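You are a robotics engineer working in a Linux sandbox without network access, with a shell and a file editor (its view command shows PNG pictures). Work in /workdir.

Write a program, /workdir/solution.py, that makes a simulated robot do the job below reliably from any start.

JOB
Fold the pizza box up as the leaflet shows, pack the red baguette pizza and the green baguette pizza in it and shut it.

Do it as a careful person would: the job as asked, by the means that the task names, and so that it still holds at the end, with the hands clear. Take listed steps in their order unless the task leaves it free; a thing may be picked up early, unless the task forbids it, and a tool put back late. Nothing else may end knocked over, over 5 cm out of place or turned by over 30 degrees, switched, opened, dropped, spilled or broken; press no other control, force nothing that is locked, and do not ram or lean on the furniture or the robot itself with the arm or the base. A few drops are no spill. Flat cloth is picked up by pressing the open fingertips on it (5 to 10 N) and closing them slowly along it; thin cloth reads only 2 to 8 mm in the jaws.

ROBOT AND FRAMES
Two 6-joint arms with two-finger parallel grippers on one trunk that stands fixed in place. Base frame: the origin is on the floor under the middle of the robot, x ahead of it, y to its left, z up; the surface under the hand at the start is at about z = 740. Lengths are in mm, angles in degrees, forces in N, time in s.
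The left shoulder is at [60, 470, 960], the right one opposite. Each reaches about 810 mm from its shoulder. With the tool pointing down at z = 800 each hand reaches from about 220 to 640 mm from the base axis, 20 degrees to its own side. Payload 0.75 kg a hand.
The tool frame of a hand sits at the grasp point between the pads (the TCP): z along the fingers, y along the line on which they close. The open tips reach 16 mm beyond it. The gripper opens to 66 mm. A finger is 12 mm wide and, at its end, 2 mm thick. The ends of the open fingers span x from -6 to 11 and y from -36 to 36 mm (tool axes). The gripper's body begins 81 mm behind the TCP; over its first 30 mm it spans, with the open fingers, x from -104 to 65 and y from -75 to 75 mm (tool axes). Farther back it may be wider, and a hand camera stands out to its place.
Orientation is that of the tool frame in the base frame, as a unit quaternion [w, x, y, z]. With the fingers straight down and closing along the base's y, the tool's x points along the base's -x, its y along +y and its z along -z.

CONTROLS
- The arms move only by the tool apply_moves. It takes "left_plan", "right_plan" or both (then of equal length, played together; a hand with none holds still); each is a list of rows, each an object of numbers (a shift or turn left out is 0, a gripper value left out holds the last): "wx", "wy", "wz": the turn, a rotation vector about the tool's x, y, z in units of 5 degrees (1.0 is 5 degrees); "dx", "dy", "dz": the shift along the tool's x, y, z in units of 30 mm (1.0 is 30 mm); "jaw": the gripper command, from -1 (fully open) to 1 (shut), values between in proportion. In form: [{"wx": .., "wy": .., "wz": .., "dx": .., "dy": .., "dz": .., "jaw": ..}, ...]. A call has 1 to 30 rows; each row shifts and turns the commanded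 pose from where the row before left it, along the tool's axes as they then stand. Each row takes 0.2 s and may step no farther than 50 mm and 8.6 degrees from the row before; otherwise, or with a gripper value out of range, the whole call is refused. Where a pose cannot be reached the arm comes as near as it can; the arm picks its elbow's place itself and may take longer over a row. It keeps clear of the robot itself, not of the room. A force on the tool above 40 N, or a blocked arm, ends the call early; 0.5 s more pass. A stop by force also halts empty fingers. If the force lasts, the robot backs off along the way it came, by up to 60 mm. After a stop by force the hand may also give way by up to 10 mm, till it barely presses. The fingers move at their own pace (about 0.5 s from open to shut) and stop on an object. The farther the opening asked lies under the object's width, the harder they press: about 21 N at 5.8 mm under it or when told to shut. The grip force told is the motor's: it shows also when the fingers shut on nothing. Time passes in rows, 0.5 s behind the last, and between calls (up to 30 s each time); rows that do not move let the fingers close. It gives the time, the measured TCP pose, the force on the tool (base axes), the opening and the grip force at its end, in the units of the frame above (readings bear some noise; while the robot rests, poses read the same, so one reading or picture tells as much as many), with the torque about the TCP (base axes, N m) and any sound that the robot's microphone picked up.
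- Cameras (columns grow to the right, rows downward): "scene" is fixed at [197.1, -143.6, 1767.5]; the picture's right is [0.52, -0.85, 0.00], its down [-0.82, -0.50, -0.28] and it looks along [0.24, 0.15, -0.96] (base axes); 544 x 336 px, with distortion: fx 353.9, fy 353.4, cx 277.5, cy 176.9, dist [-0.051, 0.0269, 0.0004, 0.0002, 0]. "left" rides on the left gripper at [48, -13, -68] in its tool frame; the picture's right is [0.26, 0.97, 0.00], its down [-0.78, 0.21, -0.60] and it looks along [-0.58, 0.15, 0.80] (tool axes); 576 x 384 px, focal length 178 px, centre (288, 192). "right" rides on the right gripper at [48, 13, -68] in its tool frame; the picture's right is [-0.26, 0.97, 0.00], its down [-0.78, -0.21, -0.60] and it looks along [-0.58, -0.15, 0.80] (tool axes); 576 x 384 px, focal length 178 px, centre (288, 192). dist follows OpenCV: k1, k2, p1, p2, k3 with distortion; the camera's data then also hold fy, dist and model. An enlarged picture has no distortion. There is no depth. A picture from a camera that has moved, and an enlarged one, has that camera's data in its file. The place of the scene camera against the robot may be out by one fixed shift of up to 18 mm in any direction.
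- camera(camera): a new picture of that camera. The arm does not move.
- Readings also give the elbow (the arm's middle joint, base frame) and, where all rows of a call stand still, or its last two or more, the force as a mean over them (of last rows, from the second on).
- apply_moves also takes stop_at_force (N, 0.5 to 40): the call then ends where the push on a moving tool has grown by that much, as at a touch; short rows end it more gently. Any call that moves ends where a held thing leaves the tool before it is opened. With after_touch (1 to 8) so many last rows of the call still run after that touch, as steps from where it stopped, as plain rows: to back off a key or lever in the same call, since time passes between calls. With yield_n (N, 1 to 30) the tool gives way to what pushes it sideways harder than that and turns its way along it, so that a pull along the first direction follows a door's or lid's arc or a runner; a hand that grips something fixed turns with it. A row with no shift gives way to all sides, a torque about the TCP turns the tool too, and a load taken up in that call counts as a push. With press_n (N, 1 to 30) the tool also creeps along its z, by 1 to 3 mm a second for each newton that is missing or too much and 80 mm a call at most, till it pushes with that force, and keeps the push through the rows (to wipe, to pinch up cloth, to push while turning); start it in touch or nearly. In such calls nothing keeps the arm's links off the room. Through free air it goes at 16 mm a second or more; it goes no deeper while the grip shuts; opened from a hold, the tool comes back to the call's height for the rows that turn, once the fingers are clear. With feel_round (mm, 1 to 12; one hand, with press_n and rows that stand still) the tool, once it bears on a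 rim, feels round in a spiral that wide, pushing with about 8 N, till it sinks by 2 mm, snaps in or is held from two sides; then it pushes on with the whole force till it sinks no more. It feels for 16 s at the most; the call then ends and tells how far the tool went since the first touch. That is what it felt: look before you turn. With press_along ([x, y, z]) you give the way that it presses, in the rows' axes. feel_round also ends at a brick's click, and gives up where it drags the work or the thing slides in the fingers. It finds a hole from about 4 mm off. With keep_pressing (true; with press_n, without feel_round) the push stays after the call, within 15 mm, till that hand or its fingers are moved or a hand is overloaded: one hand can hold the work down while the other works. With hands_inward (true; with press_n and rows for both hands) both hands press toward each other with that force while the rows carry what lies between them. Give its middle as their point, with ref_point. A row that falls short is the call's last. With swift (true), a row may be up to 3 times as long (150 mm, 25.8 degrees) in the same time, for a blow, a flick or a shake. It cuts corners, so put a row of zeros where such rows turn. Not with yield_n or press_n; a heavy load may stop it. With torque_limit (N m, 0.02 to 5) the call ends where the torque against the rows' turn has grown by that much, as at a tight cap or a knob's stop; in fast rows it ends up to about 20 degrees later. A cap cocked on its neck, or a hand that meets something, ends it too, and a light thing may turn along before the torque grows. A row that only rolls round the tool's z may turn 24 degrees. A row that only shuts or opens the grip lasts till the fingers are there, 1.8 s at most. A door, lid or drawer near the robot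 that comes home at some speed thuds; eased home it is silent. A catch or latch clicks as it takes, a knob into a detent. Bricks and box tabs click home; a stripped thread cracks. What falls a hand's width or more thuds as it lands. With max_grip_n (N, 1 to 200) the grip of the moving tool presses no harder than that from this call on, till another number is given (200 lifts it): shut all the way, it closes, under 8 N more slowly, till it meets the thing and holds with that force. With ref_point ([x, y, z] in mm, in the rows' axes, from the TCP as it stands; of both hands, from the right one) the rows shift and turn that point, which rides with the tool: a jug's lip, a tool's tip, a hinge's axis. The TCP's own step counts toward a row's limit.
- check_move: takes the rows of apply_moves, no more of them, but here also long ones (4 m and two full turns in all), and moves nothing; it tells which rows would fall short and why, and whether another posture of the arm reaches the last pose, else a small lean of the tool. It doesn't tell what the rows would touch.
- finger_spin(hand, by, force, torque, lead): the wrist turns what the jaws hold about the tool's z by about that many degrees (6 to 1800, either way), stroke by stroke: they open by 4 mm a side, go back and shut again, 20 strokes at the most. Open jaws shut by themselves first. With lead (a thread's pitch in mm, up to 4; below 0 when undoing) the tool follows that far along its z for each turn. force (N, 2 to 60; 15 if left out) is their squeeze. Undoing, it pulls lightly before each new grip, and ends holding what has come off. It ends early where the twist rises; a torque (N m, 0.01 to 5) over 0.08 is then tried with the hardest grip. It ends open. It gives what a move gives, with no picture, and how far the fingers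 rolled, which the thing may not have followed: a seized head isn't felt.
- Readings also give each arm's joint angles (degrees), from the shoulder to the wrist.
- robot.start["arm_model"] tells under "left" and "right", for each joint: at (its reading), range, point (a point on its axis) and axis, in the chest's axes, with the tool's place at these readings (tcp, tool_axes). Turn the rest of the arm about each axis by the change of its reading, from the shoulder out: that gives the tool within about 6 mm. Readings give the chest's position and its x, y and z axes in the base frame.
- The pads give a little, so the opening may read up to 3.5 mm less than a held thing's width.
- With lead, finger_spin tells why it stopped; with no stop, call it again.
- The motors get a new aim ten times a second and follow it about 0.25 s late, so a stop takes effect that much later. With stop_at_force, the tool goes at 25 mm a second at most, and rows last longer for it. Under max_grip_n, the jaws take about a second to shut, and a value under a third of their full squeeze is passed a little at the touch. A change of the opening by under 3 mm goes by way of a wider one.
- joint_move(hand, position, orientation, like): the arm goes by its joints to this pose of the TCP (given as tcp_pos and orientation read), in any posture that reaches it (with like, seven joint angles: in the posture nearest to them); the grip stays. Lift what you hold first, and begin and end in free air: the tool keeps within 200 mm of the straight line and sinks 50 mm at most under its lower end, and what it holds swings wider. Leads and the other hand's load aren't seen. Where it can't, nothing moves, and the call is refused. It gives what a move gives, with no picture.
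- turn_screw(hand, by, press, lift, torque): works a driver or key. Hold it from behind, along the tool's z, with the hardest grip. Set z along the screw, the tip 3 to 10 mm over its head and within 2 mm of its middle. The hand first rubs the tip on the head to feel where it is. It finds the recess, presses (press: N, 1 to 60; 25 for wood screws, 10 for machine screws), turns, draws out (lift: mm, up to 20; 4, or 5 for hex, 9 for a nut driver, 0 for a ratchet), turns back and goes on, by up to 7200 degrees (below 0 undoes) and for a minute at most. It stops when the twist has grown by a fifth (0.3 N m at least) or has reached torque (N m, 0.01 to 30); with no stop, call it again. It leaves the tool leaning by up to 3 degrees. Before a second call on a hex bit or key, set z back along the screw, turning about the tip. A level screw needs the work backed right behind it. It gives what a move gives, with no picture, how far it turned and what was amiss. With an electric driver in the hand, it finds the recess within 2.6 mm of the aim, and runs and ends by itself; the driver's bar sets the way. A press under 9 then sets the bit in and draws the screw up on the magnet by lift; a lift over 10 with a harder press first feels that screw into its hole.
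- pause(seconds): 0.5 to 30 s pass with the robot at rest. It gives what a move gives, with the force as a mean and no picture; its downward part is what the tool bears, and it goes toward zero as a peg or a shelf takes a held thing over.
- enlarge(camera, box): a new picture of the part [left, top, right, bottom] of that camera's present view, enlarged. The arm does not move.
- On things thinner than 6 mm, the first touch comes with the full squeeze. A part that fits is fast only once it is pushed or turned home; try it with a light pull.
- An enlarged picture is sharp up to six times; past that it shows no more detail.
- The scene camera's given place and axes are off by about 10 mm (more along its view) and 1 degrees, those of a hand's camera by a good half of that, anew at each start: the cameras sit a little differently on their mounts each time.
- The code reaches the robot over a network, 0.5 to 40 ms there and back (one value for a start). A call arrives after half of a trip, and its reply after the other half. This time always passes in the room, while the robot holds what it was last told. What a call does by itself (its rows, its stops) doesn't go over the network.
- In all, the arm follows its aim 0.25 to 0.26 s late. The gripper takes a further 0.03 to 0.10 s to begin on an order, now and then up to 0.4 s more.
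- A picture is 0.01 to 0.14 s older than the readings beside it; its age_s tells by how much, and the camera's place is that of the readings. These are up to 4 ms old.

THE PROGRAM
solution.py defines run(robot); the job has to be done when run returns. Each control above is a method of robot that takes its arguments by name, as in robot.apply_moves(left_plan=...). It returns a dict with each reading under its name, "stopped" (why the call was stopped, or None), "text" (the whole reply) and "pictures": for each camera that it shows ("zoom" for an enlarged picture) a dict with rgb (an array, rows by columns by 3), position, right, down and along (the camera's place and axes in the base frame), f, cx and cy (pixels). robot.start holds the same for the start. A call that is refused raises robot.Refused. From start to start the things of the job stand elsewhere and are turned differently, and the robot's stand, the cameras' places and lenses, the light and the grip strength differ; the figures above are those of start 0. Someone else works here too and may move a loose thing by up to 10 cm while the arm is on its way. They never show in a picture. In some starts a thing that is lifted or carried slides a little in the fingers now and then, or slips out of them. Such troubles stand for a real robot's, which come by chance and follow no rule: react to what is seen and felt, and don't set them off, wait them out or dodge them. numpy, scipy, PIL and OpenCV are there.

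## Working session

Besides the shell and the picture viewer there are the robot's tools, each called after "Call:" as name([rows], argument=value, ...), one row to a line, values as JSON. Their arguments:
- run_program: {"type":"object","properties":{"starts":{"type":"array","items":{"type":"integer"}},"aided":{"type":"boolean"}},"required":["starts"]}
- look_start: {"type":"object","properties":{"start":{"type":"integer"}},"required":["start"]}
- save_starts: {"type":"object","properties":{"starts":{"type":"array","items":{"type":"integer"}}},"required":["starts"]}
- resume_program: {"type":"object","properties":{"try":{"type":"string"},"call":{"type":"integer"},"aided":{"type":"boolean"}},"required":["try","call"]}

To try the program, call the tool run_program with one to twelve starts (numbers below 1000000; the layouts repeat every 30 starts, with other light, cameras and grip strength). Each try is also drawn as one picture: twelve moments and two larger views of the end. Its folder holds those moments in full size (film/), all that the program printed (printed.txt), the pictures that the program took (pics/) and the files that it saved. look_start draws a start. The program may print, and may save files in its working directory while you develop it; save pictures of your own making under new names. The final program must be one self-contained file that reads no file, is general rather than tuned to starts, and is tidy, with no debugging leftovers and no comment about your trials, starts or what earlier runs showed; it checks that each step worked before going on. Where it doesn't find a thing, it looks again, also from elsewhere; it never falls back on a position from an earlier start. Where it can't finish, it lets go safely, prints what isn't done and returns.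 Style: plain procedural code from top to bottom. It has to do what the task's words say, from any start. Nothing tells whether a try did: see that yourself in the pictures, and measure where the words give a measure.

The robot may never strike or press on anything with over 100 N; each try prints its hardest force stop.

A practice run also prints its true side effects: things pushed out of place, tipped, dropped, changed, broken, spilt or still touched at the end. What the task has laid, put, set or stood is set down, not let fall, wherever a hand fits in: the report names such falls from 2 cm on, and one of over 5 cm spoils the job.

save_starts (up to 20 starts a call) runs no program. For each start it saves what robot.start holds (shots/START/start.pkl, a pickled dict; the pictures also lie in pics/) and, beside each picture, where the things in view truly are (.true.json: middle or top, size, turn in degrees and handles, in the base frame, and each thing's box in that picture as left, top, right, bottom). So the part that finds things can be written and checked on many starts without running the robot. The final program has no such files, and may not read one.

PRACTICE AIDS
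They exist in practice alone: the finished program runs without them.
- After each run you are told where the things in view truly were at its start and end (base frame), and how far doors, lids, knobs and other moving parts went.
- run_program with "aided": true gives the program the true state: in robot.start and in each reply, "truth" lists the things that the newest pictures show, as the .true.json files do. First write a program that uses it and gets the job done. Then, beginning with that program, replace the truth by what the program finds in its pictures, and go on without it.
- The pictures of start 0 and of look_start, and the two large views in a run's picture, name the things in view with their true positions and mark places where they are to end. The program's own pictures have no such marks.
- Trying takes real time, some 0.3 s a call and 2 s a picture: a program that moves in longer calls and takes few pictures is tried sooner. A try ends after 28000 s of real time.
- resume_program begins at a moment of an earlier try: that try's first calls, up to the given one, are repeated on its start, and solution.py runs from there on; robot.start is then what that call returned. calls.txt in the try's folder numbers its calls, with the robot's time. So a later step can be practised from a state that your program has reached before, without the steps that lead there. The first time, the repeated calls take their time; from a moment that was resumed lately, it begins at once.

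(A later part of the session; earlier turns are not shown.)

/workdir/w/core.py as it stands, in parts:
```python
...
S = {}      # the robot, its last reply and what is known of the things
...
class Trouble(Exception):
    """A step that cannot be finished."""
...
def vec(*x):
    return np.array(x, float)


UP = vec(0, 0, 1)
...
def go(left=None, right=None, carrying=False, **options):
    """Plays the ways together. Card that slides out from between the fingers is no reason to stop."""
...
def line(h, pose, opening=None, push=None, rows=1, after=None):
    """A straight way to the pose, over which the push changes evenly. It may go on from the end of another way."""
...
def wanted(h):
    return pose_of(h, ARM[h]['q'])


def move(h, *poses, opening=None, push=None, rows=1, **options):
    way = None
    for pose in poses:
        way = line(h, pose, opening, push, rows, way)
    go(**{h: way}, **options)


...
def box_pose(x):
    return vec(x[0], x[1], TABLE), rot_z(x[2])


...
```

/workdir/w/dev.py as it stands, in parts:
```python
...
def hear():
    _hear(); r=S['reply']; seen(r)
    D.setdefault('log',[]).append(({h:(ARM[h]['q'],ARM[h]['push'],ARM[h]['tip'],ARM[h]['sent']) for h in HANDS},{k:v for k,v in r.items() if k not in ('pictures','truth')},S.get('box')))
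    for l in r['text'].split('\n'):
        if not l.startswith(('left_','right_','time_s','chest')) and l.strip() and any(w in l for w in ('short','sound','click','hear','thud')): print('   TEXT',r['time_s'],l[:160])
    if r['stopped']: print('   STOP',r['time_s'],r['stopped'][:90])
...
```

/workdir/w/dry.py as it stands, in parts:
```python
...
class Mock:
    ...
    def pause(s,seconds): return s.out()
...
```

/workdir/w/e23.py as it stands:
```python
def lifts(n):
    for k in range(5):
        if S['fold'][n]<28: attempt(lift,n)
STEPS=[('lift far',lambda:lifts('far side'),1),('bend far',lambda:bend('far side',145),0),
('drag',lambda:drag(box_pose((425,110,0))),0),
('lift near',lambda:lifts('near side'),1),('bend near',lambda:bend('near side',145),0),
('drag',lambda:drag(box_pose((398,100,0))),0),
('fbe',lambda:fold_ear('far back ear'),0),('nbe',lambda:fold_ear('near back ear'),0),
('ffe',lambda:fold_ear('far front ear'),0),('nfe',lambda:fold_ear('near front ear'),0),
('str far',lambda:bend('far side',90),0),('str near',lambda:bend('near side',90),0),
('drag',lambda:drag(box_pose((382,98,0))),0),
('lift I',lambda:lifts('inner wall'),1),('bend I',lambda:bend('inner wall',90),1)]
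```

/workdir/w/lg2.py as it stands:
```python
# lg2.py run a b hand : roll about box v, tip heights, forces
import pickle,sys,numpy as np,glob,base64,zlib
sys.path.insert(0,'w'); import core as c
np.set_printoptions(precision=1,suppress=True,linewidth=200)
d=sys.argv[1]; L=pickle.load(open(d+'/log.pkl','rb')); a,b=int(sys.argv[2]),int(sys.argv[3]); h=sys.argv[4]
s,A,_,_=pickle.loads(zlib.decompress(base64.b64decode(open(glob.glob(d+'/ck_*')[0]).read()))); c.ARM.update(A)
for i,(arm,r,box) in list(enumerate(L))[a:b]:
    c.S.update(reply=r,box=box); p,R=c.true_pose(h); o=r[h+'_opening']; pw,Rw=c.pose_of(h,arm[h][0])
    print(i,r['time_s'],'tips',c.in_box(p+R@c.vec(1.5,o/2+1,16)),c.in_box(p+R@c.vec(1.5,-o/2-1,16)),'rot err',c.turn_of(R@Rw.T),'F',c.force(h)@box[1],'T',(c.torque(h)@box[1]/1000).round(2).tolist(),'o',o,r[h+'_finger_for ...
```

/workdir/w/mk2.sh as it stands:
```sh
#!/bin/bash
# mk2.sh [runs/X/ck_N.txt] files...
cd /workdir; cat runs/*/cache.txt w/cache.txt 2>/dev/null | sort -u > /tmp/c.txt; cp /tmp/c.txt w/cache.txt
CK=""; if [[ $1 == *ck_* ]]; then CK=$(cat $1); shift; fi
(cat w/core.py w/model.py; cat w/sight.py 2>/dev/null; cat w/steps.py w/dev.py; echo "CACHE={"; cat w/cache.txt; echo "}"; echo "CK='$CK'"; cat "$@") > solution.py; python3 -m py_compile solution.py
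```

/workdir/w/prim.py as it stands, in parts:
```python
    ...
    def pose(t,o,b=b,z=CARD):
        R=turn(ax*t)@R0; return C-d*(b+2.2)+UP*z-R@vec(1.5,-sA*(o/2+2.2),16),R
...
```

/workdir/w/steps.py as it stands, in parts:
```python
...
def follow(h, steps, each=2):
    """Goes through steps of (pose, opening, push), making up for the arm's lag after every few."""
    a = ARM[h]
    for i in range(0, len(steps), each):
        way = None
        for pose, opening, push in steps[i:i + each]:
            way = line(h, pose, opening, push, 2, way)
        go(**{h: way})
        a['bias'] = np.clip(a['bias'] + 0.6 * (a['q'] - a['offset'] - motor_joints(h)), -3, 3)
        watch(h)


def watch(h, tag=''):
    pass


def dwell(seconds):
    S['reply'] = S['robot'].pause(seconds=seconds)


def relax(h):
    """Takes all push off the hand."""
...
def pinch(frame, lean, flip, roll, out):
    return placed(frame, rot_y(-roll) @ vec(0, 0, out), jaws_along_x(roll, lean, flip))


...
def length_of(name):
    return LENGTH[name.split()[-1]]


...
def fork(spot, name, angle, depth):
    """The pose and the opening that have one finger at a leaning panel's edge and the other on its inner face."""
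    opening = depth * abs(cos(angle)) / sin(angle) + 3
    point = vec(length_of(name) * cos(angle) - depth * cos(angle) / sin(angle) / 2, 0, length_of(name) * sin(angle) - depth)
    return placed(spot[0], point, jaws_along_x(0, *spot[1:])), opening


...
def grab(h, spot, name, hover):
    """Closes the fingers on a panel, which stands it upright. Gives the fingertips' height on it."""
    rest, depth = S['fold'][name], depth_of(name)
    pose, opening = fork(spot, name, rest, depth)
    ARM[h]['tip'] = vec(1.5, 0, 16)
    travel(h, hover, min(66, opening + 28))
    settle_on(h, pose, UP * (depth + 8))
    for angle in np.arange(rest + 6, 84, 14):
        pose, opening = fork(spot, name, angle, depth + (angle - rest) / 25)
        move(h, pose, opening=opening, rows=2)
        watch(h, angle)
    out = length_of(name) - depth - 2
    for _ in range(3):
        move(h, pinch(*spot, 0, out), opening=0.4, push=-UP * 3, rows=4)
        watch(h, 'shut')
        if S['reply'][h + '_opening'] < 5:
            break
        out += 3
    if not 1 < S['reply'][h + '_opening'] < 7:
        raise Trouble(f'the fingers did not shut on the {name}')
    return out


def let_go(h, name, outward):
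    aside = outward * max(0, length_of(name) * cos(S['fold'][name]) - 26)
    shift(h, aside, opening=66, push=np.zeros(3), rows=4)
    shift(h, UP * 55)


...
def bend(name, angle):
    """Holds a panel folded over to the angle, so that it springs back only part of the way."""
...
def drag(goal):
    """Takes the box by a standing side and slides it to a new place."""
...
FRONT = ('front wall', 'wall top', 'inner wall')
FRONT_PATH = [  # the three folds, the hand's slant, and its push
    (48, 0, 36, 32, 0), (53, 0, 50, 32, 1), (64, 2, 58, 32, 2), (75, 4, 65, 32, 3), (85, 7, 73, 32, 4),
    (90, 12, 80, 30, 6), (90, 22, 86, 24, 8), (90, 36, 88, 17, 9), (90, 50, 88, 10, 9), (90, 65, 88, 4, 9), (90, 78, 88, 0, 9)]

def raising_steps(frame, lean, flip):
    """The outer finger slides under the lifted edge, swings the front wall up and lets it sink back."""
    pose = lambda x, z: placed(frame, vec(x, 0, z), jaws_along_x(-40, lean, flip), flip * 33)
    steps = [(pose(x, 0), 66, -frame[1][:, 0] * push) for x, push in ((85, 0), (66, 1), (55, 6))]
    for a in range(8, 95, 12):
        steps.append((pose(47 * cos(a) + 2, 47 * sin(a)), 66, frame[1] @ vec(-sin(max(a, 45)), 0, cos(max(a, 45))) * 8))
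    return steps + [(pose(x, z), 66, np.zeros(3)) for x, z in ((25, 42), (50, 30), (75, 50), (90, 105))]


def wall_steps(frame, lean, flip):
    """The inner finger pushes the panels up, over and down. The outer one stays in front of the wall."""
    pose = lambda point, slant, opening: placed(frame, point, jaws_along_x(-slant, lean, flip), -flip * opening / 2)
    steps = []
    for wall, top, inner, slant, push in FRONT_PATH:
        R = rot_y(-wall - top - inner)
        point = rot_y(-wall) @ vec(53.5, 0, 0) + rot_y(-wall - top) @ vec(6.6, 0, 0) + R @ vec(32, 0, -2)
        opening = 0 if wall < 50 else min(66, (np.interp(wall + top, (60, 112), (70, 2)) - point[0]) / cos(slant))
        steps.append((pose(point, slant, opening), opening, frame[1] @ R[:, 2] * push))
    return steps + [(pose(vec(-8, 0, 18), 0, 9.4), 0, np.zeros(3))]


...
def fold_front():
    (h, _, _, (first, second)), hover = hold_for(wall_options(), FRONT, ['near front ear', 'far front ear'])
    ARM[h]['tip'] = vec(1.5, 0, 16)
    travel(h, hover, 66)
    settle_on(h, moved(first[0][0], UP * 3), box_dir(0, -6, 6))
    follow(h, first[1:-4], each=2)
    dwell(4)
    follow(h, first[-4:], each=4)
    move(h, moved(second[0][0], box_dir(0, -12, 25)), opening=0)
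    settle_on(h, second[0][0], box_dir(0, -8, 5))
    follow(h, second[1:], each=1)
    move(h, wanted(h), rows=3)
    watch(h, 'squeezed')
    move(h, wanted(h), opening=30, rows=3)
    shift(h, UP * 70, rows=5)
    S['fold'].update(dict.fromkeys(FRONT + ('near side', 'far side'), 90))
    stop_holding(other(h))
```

Call:
resume_program(try="059_start22", call=69, aided=true)

```text
start 22: the program ran to its end; ended at 196 s after 45 calls; force stops 0; side effects: pizza box left side is still touched; picture: runs/060_start22/film.png
truly, at the start (base frame, mm): pizza box middle [382.0, 96.0, 741.0], turned 2.0 degrees; red baguette pizza middle [612.0, -184.0, 761.0], turned -52.0 degrees; pizza box inside top [382.0, 98.0, 743.0], turned 2.0 degrees; green baguette pizza middle [573.0, -129.0, 761.0], turned -57.0 degrees; pizza box left back ear middle [260.0, 215.0, 741.0], turned to 0.0 degrees (shut 90.0, open 0.0); pizza box left side middle [264.0, 92.0, 741.0], turned to -0.0 degrees (shut 90.0, open 0.0); pizza box back wall middle [378.0, 219.0, 741.0], turned to -0.0 degrees (shut 90.0, open 0.0); pizza box left lid wing middle [267.0, 337.0, 741.0], turned to 0.0 degrees (shut 90.0, open 0.0); pizza box lid middle [375.0, 337.0, 741.0], turned to 0.0 degrees (shut 90.0, open 0.0); pizza box right back ear middle [496.0, 222.0, 741.0], turned to 0.0 degrees (shut 90.0, open 0.0); pizza box right side middle [500.0, 99.0, 741.0], turned to 0.0 degrees (shut 90.0, open 0.0); pizza box left front ear middle [267.0, -30.0, 741.0], turned to -0.0 degrees (shut 90.0, open 0.0); pizza box front wall middle [385.0, -27.0, 741.0], turned to -0.0 degrees (shut 90.0, open 0.0); pizza box wall top middle [386.0, -57.0, 741.0], turned to -0.0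 degrees (shut 90.0, open 0.0); pizza box right lid wing middle [483.0, 344.0, 741.0], turned to 0.0 degrees (shut 90.0, open 0.0); pizza box inner wall middle [387.0, -87.0, 741.0], turned to -0.0 degrees (shut 90.0, open 0.0)
truly, at the end (base frame, mm): pizza box middle [457.0, 112.0, 743.0], turned 2.0 degrees; red baguette pizza middle [612.0, -184.0, 761.0], turned -52.0 degrees; pizza box inside top [457.0, 114.0, 744.0], turned 2.0 degrees; green baguette pizza middle [573.0, -129.0, 761.0], turned -57.0 degrees; pizza box left side middle [357.0, 109.0, 769.0], turned to 69.0 degrees (shut 90.0, open 0.0); pizza box left back ear middle [353.0, 231.0, 769.0], turned to 0.4 degrees (shut 90.0, open 0.0); pizza box back wall middle [453.0, 235.0, 743.0], turned to -0.0 degrees (shut 90.0, open 0.0); pizza box left front ear middle [361.0, -14.0, 769.0], turned to 0.4 degrees (shut 90.0, open 0.0); pizza box front wall middle [462.0, -11.0, 743.0], turned to 0.1 degrees (shut 90.0, open 0.0); pizza box right side middle [552.0, 115.0, 768.0], turned to 84.0 degrees (shut 90.0, open 0.0); pizza box left lid wing middle [341.0, 353.0, 745.0], turned to 0.1 degrees (shut 90.0, open 0.0); pizza box right back ear middle [549.0, 238.0, 768.0], turned to -3.6 degrees (shut 90.0, open 0.0); pizza box wall top middle [463.0, -41.0, 743.0], turned to -0.1 degrees (shut 90.0, open 0.0); pizza box lid middle [449.0, 353.0, 743.0], turned to -0.0 degrees (shut 90.0, open 0.0); pizza box inner wall middle [464.0, -70.0, 743.0], turned to -0.1 degrees (shut 90.0, open 0.0); red napkin middle [386.0, -402.0, 757.0], its own corners [[403.0, -472.0, 741.0], [484.0, -377.0, 764.0], [423.0, -279.0, 741.0], [307.0, -412.0, 741.0]], 34% lying open
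truly, parts that move: pizza box left back ear turns from 90 (shut) to 0 (open) degrees: 0 at the start, 0 to 0.4 on the way, 0.4 at the end; pizza box left side turns from 90 (shut) to 0 (open) degrees: -0 at the start, -0 to 69.4 on the way, 69 at the end; pizza box back wall turns from 90 (shut) to 0 (open) degrees: -0 at the start, -0.3 to 0.2 on the way, -0 at the end; pizza box left lid wing turns from 90 (shut) to 0 (open) degrees: 0 at the start, 0 to 0.1 on the way, 0.1 at the end; pizza box lid turns from 90 (shut) to 0 (open) degrees: 0 at the start, -0.2 to 0.2 on the way, -0 at the end; pizza box right back ear turns from 90 (shut) to 0 (open) degrees: 0 at the start, -16.3 to 0.1 on the way, -3.6 at the end; pizza box right side turns from 90 (shut) to 0 (open) degrees: 0 at the start, 0 to 143.5 on the way, 84 at the end; pizza box left front ear turns from 90 (shut) to 0 (open) degrees: -0 at the start, -0 to 0.4 on the way, 0.4 at the end
STEP lift near
  l landed (0, 1) 48 -93,21,3 e 1,-1,0 f -5,6,22 o 65,0 
  l level -2.1 -37 -92,21,3 e 1,-1,-1 f -8,4,23 o 65,0 
  l level -2.7 -33 -92,21,3 e 1,-1,-1 f -7,-1,23 o 65,0 
  l level -3.2 35 -92,22,3 e 1,-1,-1 f -4,-1,18 o 66,0 
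  l grip -89,22,3 e 2,-2,-1 f -10,3,23 o 50,17 
  l 10 -87,22,3 e 4,-2,-1 f -9,2,20 o 50,17 ns=14
  l 21 -87,22,3 e 3,-2,0 f -5,0,19 o 50,17 ns=24
   STOP 143.4 stopped in row 2 (left hand): the held thing left the tool; the commanded pose is now the 
LOOK  86 [436, 114, 741] 0.0 ns=9 fs=85 ffe=-3 fbe=-4
  l landed (0, 1) 48 -91,41,3 e -1,-1,0 f -2,1,19 o 66,0 
  l grip -87,41,3 e 1,-1,-1 f -8,5,23 o 56,15 
  l 12 -87,41,3 e 0,-1,0 f -6,0,20 o 56,15 ns=24
  l 24 -88,42,3 e 2,-1,1 f -6,0,19 o 50,15 ns=35
  l 36 -88,41,3 e 4,-1,0 f -9,2,22 o 50,14 ns=47
  l 48 -88,42,3 e 4,-1,0 f -7,1,22 o 49,14 ns=59
LOOK  101 [443, 113, 741] 1.0 ns=32 fs=84 ffe=-3? fbe=-4
[ck 4 call 102] STEP bend near
   STOP 189.5 stopped in row 2 (left hand): the held thing left the tool; the commanded pose is now the 
EXC Trouble('the fingers did not shut on the near side') [('<lambda>', 1241), ('bend', 1002), ('grab', 984)]
[457, 112, 743] 2.0 t1 ns=69 fs=84 ffe=-3? fbe=-4
```

```bash
cd /workdir; python3 w/lg2.py runs/060_start22 30 45 left | cut -c1-200
```

```text
30 188.3 tips [-136.1   35.4    9.4] [-100.3   35.6    9.4] rot err [0.2 0.  0.3] F [ 0.4 -0.6 -0.8] T [-0.01, -0.12, 0.03] o 33.8 1.6
31 189.5 tips [-127.3   31.5   19.5] [-99.4  31.5  19.6] rot err [ 0.  -0.2  0. ] F [-0.6  1.6  0.5] T [0.02, -0.06, 0.01] o 25.9 1.0
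32 191.2 tips [-113.8   30.6   28. ] [-96.3  30.7  28.1] rot err [-0.5 -0.5  0.2] F [-1.4  0.6 -1.3] T [0.01, -0.12, -0.02] o 15.5 4.0
33 192.1 tips [-100.9   30.8   30.2] [-90.1  30.7  30.3] rot err [-0.5 -0.6 -0.5] F [-2.2  2.   1.6] T [-0.13, -0.2, -0.01] o 8.8 9.0
34 193.4 tips [-96.6  31.4  30.2] [-86.1  31.3  30.3] rot err [-0.4 -0.6 -0.6] F [-2.6  1.2  3.5] T [0.01, -0.19, 0.03] o 8.5 7.9
35 194.7 tips [-95.2  32.6  31.1] [-85.2  32.5  31.2] rot err [ 0.  -0.4 -0.3] F [-0.4 -0.3 -0.1] T [-0.14, -0.2, -0.1] o 8.0 7.6
36 196.0 tips [-95.  33.  33.] [-85.   32.9  33. ] rot err [ 0.1 -0.3 -0.2] F [-0.2 -0.1 -0.9] T [-0.08, -0.14, -0.06] o 8.0 7.5
```

```bash
cd /workdir; python3 - <<'EOF'
s=open('w/steps.py').read()
a=s.index("    for angle in np.arange(rest + 6, 84, 14):"); b=s.index("def let_go(")
s=s[:a]+'''    way = None
    for opening in np.arange(opening - 4, 4, -6):
        angle = np.degrees(np.arctan2(depth, opening - 3))
        way = line(h, fork(spot, name, angle, depth + (angle - rest) / 25)[0], opening, None, 2, way)
    out = length_of(name) - depth - 2
    go(**{h: line(h, pinch(*spot, 0, out), 1, -UP * 3, 4, way)})
    watch(h, 'shut')
    for opening in (0, 1, 0):
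        if S['reply'][h + '_opening'] > 3.6:
            move(h, wanted(h), opening=opening, rows=4)
            watch(h, 'shut')
    if not 1 < S['reply'][h + '_opening'] < 7:
        raise Trouble(f'the fingers did not shut on the {name}')
    return out


'''+s[b:]
open('w/steps.py','w').write(s)
EOF
sed -i "s/('bend near',lambda:bend('near side',145),0)/('bend near',lambda:bend('near side',145),1)/" w/e23.py; w/mk2.sh runs/060_start22/ck_102.txt w/e23.py
```

```text
(no output)
```

Call:
resume_program(try="060_start22", call=102, aided=true)

```text
start 22: the program ran to its end; ended at 211 s after 10 calls; force stops 0; side effects: pizza box left side is still touched; picture: runs/061_start22/film.png
truly, at the start (base frame, mm): pizza box middle [382.0, 96.0, 741.0], turned 2.0 degrees; red baguette pizza middle [612.0, -184.0, 761.0], turned -52.0 degrees; pizza box inside top [382.0, 98.0, 743.0], turned 2.0 degrees; green baguette pizza middle [573.0, -129.0, 761.0], turned -57.0 degrees; pizza box left back ear middle [260.0, 215.0, 741.0], turned to 0.0 degrees (shut 90.0, open 0.0); pizza box left side middle [264.0, 92.0, 741.0], turned to -0.0 degrees (shut 90.0, open 0.0); pizza box back wall middle [378.0, 219.0, 741.0], turned to -0.0 degrees (shut 90.0, open 0.0); pizza box left lid wing middle [267.0, 337.0, 741.0], turned to 0.0 degrees (shut 90.0, open 0.0); pizza box lid middle [375.0, 337.0, 741.0], turned to 0.0 degrees (shut 90.0, open 0.0); pizza box right back ear middle [496.0, 222.0, 741.0], turned to 0.0 degrees (shut 90.0, open 0.0); pizza box right side middle [500.0, 99.0, 741.0], turned to 0.0 degrees (shut 90.0, open 0.0); pizza box left front ear middle [267.0, -30.0, 741.0], turned to -0.0 degrees (shut 90.0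, open 0.0); pizza box front wall middle [385.0, -27.0, 741.0], turned to -0.0 degrees (shut 90.0, open 0.0); pizza box wall top middle [386.0, -57.0, 741.0], turned to -0.0 degrees (shut 90.0, open 0.0); pizza box right lid wing middle [483.0, 344.0, 741.0], turned to 0.0 degrees (shut 90.0, open 0.0); pizza box inner wall middle [387.0, -87.0, 741.0], turned to -0.0 degrees (shut 90.0, open 0.0)
truly, at the end (base frame, mm): pizza box middle [456.0, 112.0, 741.0], turned 2.0 degrees; red baguette pizza middle [612.0, -184.0, 761.0], turned -52.0 degrees; pizza box inside top [456.0, 114.0, 743.0], turned 2.0 degrees; green baguette pizza middle [573.0, -129.0, 761.0], turned -57.0 degrees; pizza box left side middle [356.0, 108.0, 767.0], turned to 71.7 degrees (shut 90.0, open 0.0); pizza box left back ear middle [352.0, 231.0, 767.0], turned to 0.4 degrees (shut 90.0, open 0.0); pizza box back wall middle [451.0, 235.0, 741.0], turned to 0.0 degrees (shut 90.0, open 0.0); pizza box left front ear middle [361.0, -14.0, 767.0], turned to 0.3 degrees (shut 90.0, open 0.0); pizza box front wall middle [460.0, -11.0, 742.0], turned to 0.1 degrees (shut 90.0, open 0.0); pizza box right side middle [550.0, 115.0, 768.0], turned to 84.1 degrees (shut 90.0, open 0.0); pizza box left lid wing middle [339.0, 353.0, 742.0], turned to 0.1 degrees (shut 90.0, open 0.0); pizza box right back ear middle [547.0, 238.0, 768.0], turned to -3.6 degrees (shut 90.0, open 0.0); pizza box wall top middle [461.0, -41.0, 742.0], turned to -0.1 degrees (shut 90.0, open 0.0); pizza box lid middle [447.0, 353.0, 741.0], turned to -0.0 degrees (shut 90.0, open 0.0); pizza box inner wall middle [462.0, -70.0, 742.0], turned to -0.1 degrees (shut 90.0, open 0.0); red napkin middle [386.0, -402.0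, 757.0], its own corners [[403.0, -472.0, 741.0], [484.0, -377.0, 764.0], [423.0, -279.0, 741.0], [307.0, -412.0, 741.0]], 34% lying open
truly, parts that move: pizza box left back ear turns from 90 (shut) to 0 (open) degrees: 0 at the start, 0 to 0.4 on the way, 0.4 at the end; pizza box left side turns from 90 (shut) to 0 (open) degrees: -0 at the start, -0 to 71.7 on the way, 71.7 at the end; pizza box back wall turns from 90 (shut) to 0 (open) degrees: -0 at the start, -0.2 to 0.2 on the way, 0 at the end; pizza box left lid wing turns from 90 (shut) to 0 (open) degrees: 0 at the start, 0 to 0.1 on the way, 0.1 at the end; pizza box lid turns from 90 (shut) to 0 (open) degrees: 0 at the start, -0.1 to 0.2 on the way, -0 at the end; pizza box right back ear turns from 90 (shut) to 0 (open) degrees: 0 at the start, -3.7 to 0 on the way, -3.6 at the end; pizza box right side turns from 90 (shut) to 0 (open) degrees: 0 at the start, 0 to 85 on the way, 84.1 at the end; pizza box left front ear turns from 90 (shut) to 0 (open) degrees: -0 at the start, -0 to 0.4 on the way, 0.3 at the end
STEP bend near
   STOP 188.9 stopped in row 6 (left hand): the held thing left the tool; the commanded pose is now the 
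  l shut -92,32,29 e 0,2,0 f -2,2,2 o 8,7 ns=71
  l shut -91,32,29 e -1,2,0 f -2,1,2 o 8,7 
  l shut -90,32,29 e -1,2,0 f -2,1,3 o 8,7 
  l shut -90,32,29 e -1,2,0 f -2,0,4 o 8,7 
EXC Trouble('the fingers did not shut on the near side') [('<lambda>', 1241), ('bend', 1002), ('grab', 984)]
[456, 112, 741] 2.0 ns=72 fs=84 ffe=-3? fbe=-4
```

```bash
cd /workdir; cat > w/e24.py <<'EOF'
def probe():
    try: bend('near side',145)
    except Trouble as t: print(t)
    h='left'
    for o,n in ((9,1),(0,4),(11.5,2),(0,4),(7,2),(0,4),(20,2),(0,4),(0,4)):
        move(h,wanted(h),opening=o,rows=n); watch(h,f'ask {o}')
STEPS=[('',None,0)]*4+[('probe',probe,1)]
EOF
w/mk2.sh runs/060_start22/ck_102.txt w/e24.py
```

```text
(no output)
```

Call:
resume_program(try="060_start22", call=102, aided=true)

```text
start 22: the program ran to its end; ended at 229 s after 19 calls; force stops 0; side effects: none; picture: runs/062_start22/film.png
truly, at the start (base frame, mm): pizza box middle [382.0, 96.0, 741.0], turned 2.0 degrees; red baguette pizza middle [612.0, -184.0, 761.0], turned -52.0 degrees; pizza box inside top [382.0, 98.0, 743.0], turned 2.0 degrees; green baguette pizza middle [573.0, -129.0, 761.0], turned -57.0 degrees; pizza box left back ear middle [260.0, 215.0, 741.0], turned to 0.0 degrees (shut 90.0, open 0.0); pizza box left side middle [264.0, 92.0, 741.0], turned to -0.0 degrees (shut 90.0, open 0.0); pizza box back wall middle [378.0, 219.0, 741.0], turned to -0.0 degrees (shut 90.0, open 0.0); pizza box left lid wing middle [267.0, 337.0, 741.0], turned to 0.0 degrees (shut 90.0, open 0.0); pizza box lid middle [375.0, 337.0, 741.0], turned to 0.0 degrees (shut 90.0, open 0.0); pizza box right back ear middle [496.0, 222.0, 741.0], turned to 0.0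 degrees (shut 90.0, open 0.0); pizza box right side middle [500.0, 99.0, 741.0], turned to 0.0 degrees (shut 90.0, open 0.0); pizza box left front ear middle [267.0, -30.0, 741.0], turned to -0.0 degrees (shut 90.0, open 0.0); pizza box front wall middle [385.0, -27.0, 741.0], turned to -0.0 degrees (shut 90.0, open 0.0); pizza box wall top middle [386.0, -57.0, 741.0], turned to -0.0 degrees (shut 90.0, open 0.0); pizza box right lid wing middle [483.0, 344.0, 741.0], turned to 0.0 degrees (shut 90.0, open 0.0); pizza box inner wall middle [387.0, -87.0, 741.0], turned to -0.0 degrees (shut 90.0, open 0.0)
truly, at the end (base frame, mm): pizza box middle [482.0, 120.0, 741.0], turned 3.0 degrees; red baguette pizza middle [613.0, -185.0, 761.0], turned -52.0 degrees; pizza box inside top [481.0, 122.0, 743.0], turned 3.0 degrees; green baguette pizza middle [574.0, -129.0, 761.0], turned -57.0 degrees; red napkin middle [386.0, -402.0, 757.0], its own corners [[403.0, -472.0, 741.0], [484.0, -377.0, 764.0], [423.0, -279.0, 741.0], [307.0, -412.0, 741.0]], 34% lying open; pizza box left lid wing middle [361.0, 359.0, 742.0], turned to 0.1 degrees (shut 90.0, open 0.0); pizza box lid flap middle [463.0, 475.0, 742.0], turned to 0.0 degrees (shut 90.0, open 0.0); pizza box lid middle [469.0, 361.0, 741.0], turned to -0.0 degrees (shut 90.0, open 0.0); pizza box left back ear middle [365.0, 237.0, 761.0], turned to 0.3 degrees (shut 90.0, open 0.0); brown pot lid middle [441.0, 652.0, 747.0], turned 90.0 degrees; pizza box back wall middle [475.0, 243.0, 741.0], turned to 0.0 degrees (shut 90.0, open 0.0); pizza box right lid wing middle [576.0, 371.0, 742.0], turned to 0.7 degrees (shut 90.0, open 0.0); yellow dish cloth middle [614.0, -403.0, 754.0], its own corners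 [[714.0, -404.0, 751.0], [663.0, -365.0, 741.0], [511.0, -377.0, 741.0], [633.0, -517.0, 742.0]], 37% lying open; pizza box right back ear middle [571.0, 248.0, 768.0], turned to -3.6 degrees (shut 90.0, open 0.0); blue pot lid middle [536.0, 652.0, 747.0], turned 90.0 degrees; pizza box left side middle [372.0, 114.0, 761.0], turned to 46.2 degrees (shut 90.0, open 0.0)
truly, parts that move: pizza box left back ear turns from 90 (shut) to 0 (open) degrees: 0 at the start, 0 to 0.4 on the way, 0.3 at the end; pizza box left side turns from 90 (shut) to 0 (open) degrees: -0 at the start, -0 to 85.8 on the way, 46.2 at the end; pizza box back wall turns from 90 (shut) to 0 (open) degrees: -0 at the start, -0 to 0.1 on the way, 0 at the end; pizza box left lid wing turns from 90 (shut) to 0 (open) degrees: 0 at the start, 0 to 0.1 on the way, 0.1 at the end; pizza box lid turns from 90 (shut) to 0 (open) degrees: 0 at the start, -0.1 to 0 on the way, -0 at the end; pizza box right back ear turns from 90 (shut) to 0 (open) degrees: 0 at the start, -3.6 to 0 on the way, -3.6 at the end; pizza box right side turns from 90 (shut) to 0 (open) degrees: 0 at the start, 0 to 84.3 on the way, 83.7 at the end; pizza box left front ear turns from 90 (shut) to 0 (open) degrees: -0 at the start, -0 to 0.4 on the way, 0.4 at the end
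STEP probe
  l shut -92,36,28 e 0,-1,1 f -3,2,1 o 8,7 ns=71
  l shut -91,36,28 e 0,-1,1 f -2,2,1 o 8,6 
  l shut -90,36,28 e -1,-1,1 f -1,1,1 o 8,7 
  l shut -90,36,28 e -2,-1,1 f -2,0,2 o 8,6 
the fingers did not shut on the near side
  l ask 9 -90,37,28 e -1,-2,1 f -2,1,1 o 11,6 ns=66
  l ask 0 -86,36,29 e -6,-1,0 f 0,0,3 o 2,26 ns=86
  l ask 11.5 -86,36,29 e -5,-1,0 f -1,1,1 o 12,2 t1 ns=64
  l ask 0 -85,36,29 e -6,-1,0 f 1,0,3 o 2,26 ns=85
  l ask 7 -85,36,30 e -6,-1,-1 f 0,2,6 o 12,14 ns=55
  l ask 0 -81,36,33 e -10,-1,-4 f 0,4,11 o 9,25 ns=63
  l ask 20 -78,36,35 e -13,-2,-6 f 0,0,0 o 20,0 t1 ns=52
  l ask 0 -75,36,38 e -15,-1,-9 f 0,2,7 o 7,25 ns=60
  l ask 0 -75,36,38 e -16,-1,-9 f 1,1,6 o 7,26 
LOOK  120 [482, 120, 741] 3.0 ns=46 fs=84 ffe=-3? fbe=-4
[ck 5 call 121]
```

```bash
cd /workdir; python3 - <<'EOF'
s=open('w/steps.py').read()
s=s.replace('''    go(**{h: line(h, pinch(*spot, 0, out), 1, -UP * 3, 4, way)})
    watch(h, 'shut')
    for opening in (0, 1, 0):
        if S['reply'][h + '_opening'] > 3.6:
            move(h, wanted(h), opening=opening, rows=4)
            watch(h, 'shut')
''','''    go(**{h: line(h, pinch(*spot, 0, out), 0, -UP * 3, 4, way)})
    watch(h, 'shut')
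    for _ in range(2):
        if S['reply'][h + '_opening'] > 3.6:    # a grip that has stalled only goes on after it has been eased
            move(h, wanted(h), opening=S['reply'][h + '_opening'] + 1)
            move(h, wanted(h), opening=0, rows=4)
            watch(h, 'shut')
''')
open('w/steps.py','w').write(s)
EOF
w/mk2.sh runs/060_start22/ck_102.txt w/e23.py
```

```text
(no output)
```

Call:
resume_program(try="060_start22", call=102, aided=true)

```text
start 22: the program ran to its end; ended at 654 s after 233 calls; force stops 0; side effects: none; picture: runs/063_start22/film.png
truly, at the start (base frame, mm): pizza box middle [382.0, 96.0, 741.0], turned 2.0 degrees; red baguette pizza middle [612.0, -184.0, 761.0], turned -52.0 degrees; pizza box inside top [382.0, 98.0, 743.0], turned 2.0 degrees; green baguette pizza middle [573.0, -129.0, 761.0], turned -57.0 degrees; pizza box left back ear middle [260.0, 215.0, 741.0], turned to 0.0 degrees (shut 90.0, open 0.0); pizza box left side middle [264.0, 92.0, 741.0], turned to -0.0 degrees (shut 90.0, open 0.0); pizza box back wall middle [378.0, 219.0, 741.0], turned to -0.0 degrees (shut 90.0, open 0.0); pizza box left lid wing middle [267.0, 337.0, 741.0], turned to 0.0 degrees (shut 90.0, open 0.0); pizza box lid middle [375.0, 337.0, 741.0], turned to 0.0 degrees (shut 90.0, open 0.0); pizza box right back ear middle [496.0, 222.0, 741.0], turned to 0.0 degrees (shut 90.0, open 0.0); pizza box right side middle [500.0, 99.0, 741.0], turned to 0.0 degrees (shut 90.0, open 0.0); pizza box left front ear middle [267.0, -30.0, 741.0], turned to -0.0 degrees (shut 90.0, open 0.0); pizza box front wall middle [385.0, -27.0, 741.0], turned to -0.0 degrees (shut 90.0, open 0.0); pizza box wall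 top middle [386.0, -57.0, 741.0], turned to -0.0 degrees (shut 90.0, open 0.0); pizza box right lid wing middle [483.0, 344.0, 741.0], turned to 0.0 degrees (shut 90.0, open 0.0); pizza box inner wall middle [387.0, -87.0, 741.0], turned to -0.0 degrees (shut 90.0, open 0.0)
truly, at the end (base frame, mm): pizza box middle [376.0, 142.0, 741.0], turned 1.0 degrees; red baguette pizza middle [612.0, -184.0, 761.0], turned -52.0 degrees; pizza box inside top [376.0, 144.0, 743.0], turned 1.0 degrees; green baguette pizza middle [573.0, -129.0, 761.0], turned -57.0 degrees; red napkin middle [386.0, -402.0, 757.0], its own corners [[403.0, -472.0, 741.0], [484.0, -377.0, 764.0], [423.0, -279.0, 741.0], [307.0, -412.0, 741.0]], 34% lying open; pizza box lid middle [371.0, 384.0, 741.0], turned to -0.0 degrees (shut 90.0, open 0.0); pizza box lid flap middle [369.0, 497.0, 742.0], turned to 0.0 degrees (shut 90.0, open 0.0); pizza box left lid wing middle [263.0, 385.0, 742.0], turned to 0.0 degrees (shut 90.0, open 0.0); pizza box right lid wing middle [479.0, 389.0, 742.0], turned to 0.5 degrees (shut 90.0, open 0.0); pizza box left back ear middle [310.0, 232.0, 771.0], turned to 95.0 degrees (shut 90.0, open 0.0); pizza box back wall middle [374.0, 266.0, 741.0], turned to 0.0 degrees (shut 90.0, open 0.0); pizza box right back ear middle [439.0, 234.0, 771.0], turned to 95.6 degrees (shut 90.0, open 0.0); brown pot lid middle [441.0, 652.0, 747.0], turned 90.0 degrees; yellow dish cloth middle [614.0, -403.0, 754.0], its own corners [[714.0, -404.0, 751.0], [663.0, -365.0, 741.0], [511.0, -377.0, 741.0], [633.0, -517.0, 742.0]], 37% lying open; pizza box left side middle [282.0, 140.0, 768.0], turned to 84.6 degrees (shut 90.0, open 0.0); blue pot lid middle [536.0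, 652.0, 747.0], turned 90.0 degrees
truly, parts that move: pizza box left back ear turns from 90 (shut) to 0 (open) degrees: 0 at the start, -16.5 to 163.7 on the way, 95 at the end; pizza box left side turns from 90 (shut) to 0 (open) degrees: -0 at the start, -0 to 142.2 on the way, 84.6 at the end; pizza box back wall turns from 90 (shut) to 0 (open) degrees: -0 at the start, -0.2 to 0.1 on the way, 0 at the end; pizza box left lid wing turns from 90 (shut) to 0 (open) degrees: 0 at the start, 0 to 0.1 on the way, 0 at the end; pizza box lid turns from 90 (shut) to 0 (open) degrees: 0 at the start, -0.1 to 0 on the way, -0 at the end; pizza box right back ear turns from 90 (shut) to 0 (open) degrees: 0 at the start, -3.6 to 164.7 on the way, 95.6 at the end; pizza box right side turns from 90 (shut) to 0 (open) degrees: 0 at the start, 0 to 90.9 on the way, 84.8 at the end; pizza box left front ear turns from 90 (shut) to 0 (open) degrees: -0 at the start, -16.6 to 165.7 on the way, 95.3 at the end
] STEP fbe
LOOK  150 [400, 105, 741] 0.0 ns=84 fs=68 nfe=-4 ffe=-3 nbe=-5 fbe=97
[ck 7 call 151] STEP nbe
LOOK  172 [400, 105, 741] 0.0 ns=70 fs=68 nfe=-4 ffe=-3 nbe=96 fbe=97
[ck 8 call 173] STEP ffe
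LOOK  194 [401, 105, 741] 0.0 ns=70 fs=70 nfe=-4 ffe=92 nbe=96 fbe=97
[ck 9 call 195] STEP nfe
LOOK  216 [402, 103, 741] 0.0 ns=70 fs=70 nfe=98 ffe=92 nbe=96 fbe=97
[ck 10 call 217] STEP str far
LOOK  230 [401, 103, 741] 1.0 ns=70 fs=86 nfe=98 ffe=92 nbe=96 fbe=97
[ck 11 call 231] STEP str near
LOOK  244 [403, 103, 741] 1.0 ns=85 fs=85 nfe=98 ffe=92 nbe=96 fbe=97
[ck 12 call 245] STEP drag
LOOK  255 [387, 102, 741] 0.0 ns=85 fs=85 nfe=98 ffe=92 nbe=96 fbe=97
[ck 13 call 256] STEP lift I
  r landed (15, 1) 34 5,-156,3 e 0,0,1 f -2,-2,14 o 66,0 
  r level -2.1 -34 5,-156,3 e 1,-1,1 f 2,-4,18 o 65,0 
  r level -2.7 -32 5,-156,3 e 0,-1,1 f 2,-5,18 o 65,0 
  r level -3.2 22 4,-155,3 e 1,-1,1 f 1,-3,16 o 66,0 
  r grip 5,-152,3 e 0,0,1 f -7,-14,26 o 52,15 
  r 10 5,-148,3 e 0,-1,2 f 0,-6,19 o 51,15 T=3 I=11
  r 21 5,-149,3 e 0,0,2 f 0,-7,20 o 49,14 T=7 I=18
LOOK  274 [389, 113, 742] 0.0 ns=85 fs=85 nfe=97 ffe=92 nbe=96 fbe=96 I=6
  r landed (15, 1) 34 -15,-152,3 e 1,-3,2 f 2,1,11 o 63,1 T=0
  r grip -15,-151,2 e 1,0,2 f 0,-7,20 o 58,14 
  r 11 -15,-151,3 e 0,-1,2 f 1,-5,20 o 55,14 T=6 I=15
  r 23 -15,-151,3 e 0,1,3 f -2,-8,21 o 54,13 I=25
  r 34 -15,-151,3 e 0,1,3 f -2,-9,21 o 53,16 nfe=103 I=37
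LOOK  290 [387, 123, 741] 1.0 ns=84 fs=85 nfe=98 ffe=92 nbe=96 fbe=96 I=18
  r landed (28, -1) 34 3,-153,5 e 2,-2,0 f 0,-3,16 o 60,0 T=0
  r grip 3,-151,5 e 1,1,0 f -2,-6,18 o 53,12 
  r 11 3,-153,5 e 1,3,0 f -1,-4,16 o 46,12 I=32
  r 23 3,-152,4 e 1,6,0 f -3,-7,19 o 46,12 T=3 I=42
  r 34 3,-150,4 e 1,5,-1 f 2,-5,16 o 45,12 ns=89 nfe=94 T=5 I=51
LOOK  304 [381, 127, 741] 2.0 ns=85 fs=85 nfe=98 ffe=91 nbe=95 fbe=96 I=27
  r landed (28, -1) 34 5,-152,5 e 0,-1,0 f -1,-4,16 o 58,0 T=0
  r grip 5,-150,6 e 0,1,0 f -2,-8,19 o 45,12 I=29
  r 11 5,-151,5 e 0,5,0 f -2,-5,19 o 42,12 I=42
  r 23 5,-150,4 e 0,5,0 f 0,-4,15 o 42,11 I=51
  r 34 4,-149,3 e 0,5,0 f 1,-4,16 o 40,12 ns=88 nfe=94 T=4 I=61
LOOK  318 [375, 135, 742] 2.0 ns=85 fs=85 nfe=96 ffe=91 nbe=95 fbe=96 I=36
[ck 14 call 319] STEP bend I
  r shut 3,-157,27 e -3,1,0 f -2,-5,5 o 3,9 T=9 I=79
  r roll 0 3,-157,27 e -3,1,0 f -1,-4,7 o 2,8 
  r roll 0 3,-157,26 e -3,1,0 f 0,-4,8 o 2,8 
  r roll 0 3,-156,26 e -3,0,1 f 5,0,8 o 2,8 T=5 I=85
LOOK  334 [376, 142, 741] 1.0 ns=85 fs=85 nfe=95 ffe=91 nbe=95 fbe=96 I=49
[ck 15 call 335]
```

```bash
cd /workdir; cat > w/e24.py <<'EOF'
STEPS=[('',None,0)]*15+[('drag',lambda:drag(box_pose((395,95,0))),0),('front',fold_front,1)]
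EOF
w/mk2.sh runs/063_start22/ck_335.txt w/e24.py
```

```text
(no output)
```

Call:
resume_program(try="063_start22", call=335, aided=true)

```text
start 22: the program ran to its end; ended at 730 s after 50 calls; force stops 0; side effects: none; picture: runs/064_start22/film.png
truly, at the start (base frame, mm): pizza box middle [382.0, 96.0, 741.0], turned 2.0 degrees; red baguette pizza middle [612.0, -184.0, 761.0], turned -52.0 degrees; pizza box inside top [382.0, 98.0, 743.0], turned 2.0 degrees; green baguette pizza middle [573.0, -129.0, 761.0], turned -57.0 degrees; pizza box left back ear middle [260.0, 215.0, 741.0], turned to 0.0 degrees (shut 90.0, open 0.0); pizza box left side middle [264.0, 92.0, 741.0], turned to -0.0 degrees (shut 90.0, open 0.0); pizza box back wall middle [378.0, 219.0, 741.0], turned to -0.0 degrees (shut 90.0, open 0.0); pizza box left lid wing middle [267.0, 337.0, 741.0], turned to 0.0 degrees (shut 90.0, open 0.0); pizza box lid middle [375.0, 337.0, 741.0], turned to 0.0 degrees (shut 90.0, open 0.0); pizza box right back ear middle [496.0, 222.0, 741.0], turned to 0.0 degrees (shut 90.0, open 0.0); pizza box right side middle [500.0, 99.0, 741.0], turned to 0.0 degrees (shut 90.0, open 0.0); pizza box left front ear middle [267.0, -30.0, 741.0], turned to -0.0 degrees (shut 90.0, open 0.0); pizza box front wall middle [385.0, -27.0, 741.0], turned to -0.0 degrees (shut 90.0, open 0.0); pizza box wall top middle [386.0, -57.0, 741.0], turned to -0.0 degrees (shut 90.0, open 0.0); pizza box right lid wing middle [483.0, 344.0, 741.0], turned to 0.0 degrees (shut 90.0, open 0.0); pizza box inner wall middle [387.0, -87.0, 741.0], turned to -0.0 degrees (shut 90.0, open 0.0)
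truly, at the end (base frame, mm): pizza box middle [397.0, 98.0, 741.0], turned 0.0 degrees; red baguette pizza middle [612.0, -184.0, 761.0], turned -52.0 degrees; pizza box inside top [397.0, 100.0, 743.0], turned 0.0 degrees; green baguette pizza middle [573.0, -129.0, 761.0], turned -57.0 degrees; red napkin middle [386.0, -402.0, 757.0], its own corners [[403.0, -472.0, 741.0], [484.0, -377.0, 764.0], [423.0, -279.0, 741.0], [307.0, -412.0, 741.0]], 34% lying open; pizza box lid flap middle [396.0, 453.0, 742.0], turned to 0.0 degrees (shut 90.0, open 0.0); pizza box left lid wing middle [289.0, 343.0, 742.0], turned to 0.0 degrees (shut 90.0, open 0.0); pizza box lid middle [396.0, 340.0, 742.0], turned to -0.1 degrees (shut 90.0, open 0.0); pizza box right lid wing middle [504.0, 343.0, 742.0], turned to 0.5 degrees (shut 90.0, open 0.0); pizza box left back ear middle [332.0, 189.0, 771.0], turned to 95.0 degrees (shut 90.0, open 0.0); pizza box back wall middle [397.0, 222.0, 742.0], turned to 0.1 degrees (shut 90.0, open 0.0); brown pot lid middle [441.0, 652.0, 747.0], turned 90.0 degrees; pizza box right back ear middle [461.0, 189.0, 770.0], turned to 95.6 degrees (shut 90.0, open 0.0); yellow dish cloth middle [614.0, -403.0, 754.0], its own corners [[714.0, -404.0, 751.0], [663.0, -365.0, 741.0], [511.0, -377.0, 741.0], [633.0, -517.0, 742.0]], 37% lying open; blue pot lid middle [536.0, 652.0, 747.0], turned 90.0 degrees; pizza box left side middle [303.0, 98.0, 768.0], turned to 84.8 degrees (shut 90.0, open 0.0)
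truly, parts that move: pizza box left back ear turns from 90 (shut) to 0 (open) degrees: 0 at the start, -16.5 to 163.7 on the way, 95 at the end; pizza box left side turns from 90 (shut) to 0 (open) degrees: -0 at the start, -0 to 142.2 on the way, 84.8 at the end; pizza box back wall turns from 90 (shut) to 0 (open) degrees: -0 at the start, -0.3 to 0.1 on the way, 0.1 at the end; pizza box left lid wing turns from 90 (shut) to 0 (open) degrees: 0 at the start, 0 to 0.1 on the way, 0 at the end; pizza box lid turns from 90 (shut) to 0 (open) degrees: 0 at the start, -0.1 to 0 on the way, -0.1 at the end; pizza box right back ear turns from 90 (shut) to 0 (open) degrees: 0 at the start, -3.6 to 164.7 on the way, 95.6 at the end; pizza box right side turns from 90 (shut) to 0 (open) degrees: 0 at the start, 0 to 90.9 on the way, 85.4 at the end; pizza box left front ear turns from 90 (shut) to 0 (open) degrees: -0 at the start, -16.6 to 165.7 on the way, 88.5 at the end
STEP drag
LOOK  345 [397, 98, 741] 0.0 ns=85 fs=85 nfe=95 ffe=91 nbe=95 fbe=96 I=49
[ck 16 call 346] STEP front
  l holds 48,14,4 e 2,0,1 f -1,0,24 o 0,19 T=1
  r  -20,-129,22 e 2,2,0 f -3,-10,1 o 66,1 F=3
  r  -17,-112,42 e -1,-5,-3 f 0,-4,-3 o 66,1 F=30
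  r  -19,-102,56 e 1,-5,-1 f 2,-2,-6 o 66,0 F=48
  r  -21,-88,68 e 3,-3,-2 f -1,-4,-2 o 66,1 F=70
  r  -21,-70,72 e 3,-1,-2 f -2,-5,3 o 66,1 ffe=93 F=91
  r  -17,-167,120 e -2,6,7 f 2,2,-1 o 66,0 F=46 I=46
  r  -20,-144,70 e 1,-3,-1 f 0,0,2 o 46,0 F=54 I=49
  r  -18,-133,67 e 0,1,0 f -2,-3,1 o 61,0 F=63 I=56
  r  -18,-116,62 e 0,2,1 f 0,-3,1 o 64,0 F=71 T=5 I=67
  r  -18,-98,52 e 0,0,2 f -1,-3,3 o 64,0 F=83 T=7 I=76
  r  -18,-90,44 e 0,3,4 f -1,-2,5 o 57,1 F=86 T=9 I=91
  r  -17,-83,43 e -1,3,2 f -2,-1,7 o 39,2 ns=87 nfe=103 T=11 I=100
  r  -17,-86,36 e -1,4,2 f -2,1,5 o 36,2 ns=88 nfe=92 ffe=89 I=117
  r  -17,-88,32 e -1,4,2 f -3,-2,5 o 30,1 fs=88 nfe=90 F=90 I=133
  r  -17,-86,33 e -1,0,-3 f -3,1,4 o 25,3 
  r  -17,-87,32 e -1,-3,-6 f -3,2,4 o 21,9 T=16
  r  -16,-88,32 e -1,-5,-13 f -1,-2,8 o 16,20 T=27 I=130
  r squeezed -16,-89,32 e -1,-4,-12 f -1,-2,7 o 16,17 T=31
LOOK  384 [397, 98, 741] 0.0 ns=85 fs=85 nfe=88 ffe=89 nbe=95 fbe=96 F=52 T=12 I=75
[ck 17 call 385]
```

```bash
cd /workdir; python3 - <<'EOF'
s=open('w/steps.py').read()
a=s.index("FRONT_PATH = ["); b=s.index("def raising_steps(")
s=s[:a]+'''FRONT_PATH = [  # the three folds, the hand's slant, its push, and how far in front of the crease the outer finger is
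    (46, 0, 40, 32, 0, 70), (53, 0, 50, 32, 1, 70), (64, 2, 58, 32, 2, 62), (74, 4, 66, 32, 3, 45), (84, 7, 76, 32, 3, 28),
    (88, 9, 90, 28, 5, 15), (90, 11, 104, 22, 6, 3), (90, 12, 118, 15, 6, 2), (90, 13, 132, 8, 6, 2), (90, 20, 136, 3, 6, 2)]


'''+s[b:]
s=s.replace("for wall, top, inner, slant, push in FRONT_PATH:","for wall, top, inner, slant, push, ahead in FRONT_PATH:")
s=s.replace("R @ vec(32, 0, -2)","R @ vec(41, 0, -2)")
s=s.replace("(np.interp(wall + top, (60, 112), (70, 2)) - point[0])","(ahead - point[0])")
s=s.replace("[(pose(vec(-8, 0, 18), 0, 9.4), 0, np.zeros(3))]","[(pose(vec(-8, 0, 15), 0, 9.4), 0, np.zeros(3))]")
s=s.replace('''    move(h, wanted(h), rows=3)
    watch(h, 'squeezed')
''','''    for _ in range(3):
        dwell(3)
        watch(h, 'squeezed')
        if S['reply'][h + '_opening'] < 9.5:
            break
        move(h, wanted(h), opening=S['reply'][h + '_opening'] + 1)
        move(h, wanted(h), opening=0, rows=4)
        watch(h, 'again')
    dwell(6)
    watch(h, 'held')
''')
s=s.replace("    S['reply'] = S['robot'].pause(seconds=seconds)\n","    S['reply'] = S['robot'].pause(seconds=seconds)\n    hear()\n")
open('w/steps.py','w').write(s)
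EOF
sed -i "s/('front',fold_front,1)/('front',fold_front,1)/" w/e24.py; w/mk2.sh runs/064_start22/ck_346.txt w/e24.py
```

```text
(no output)
```

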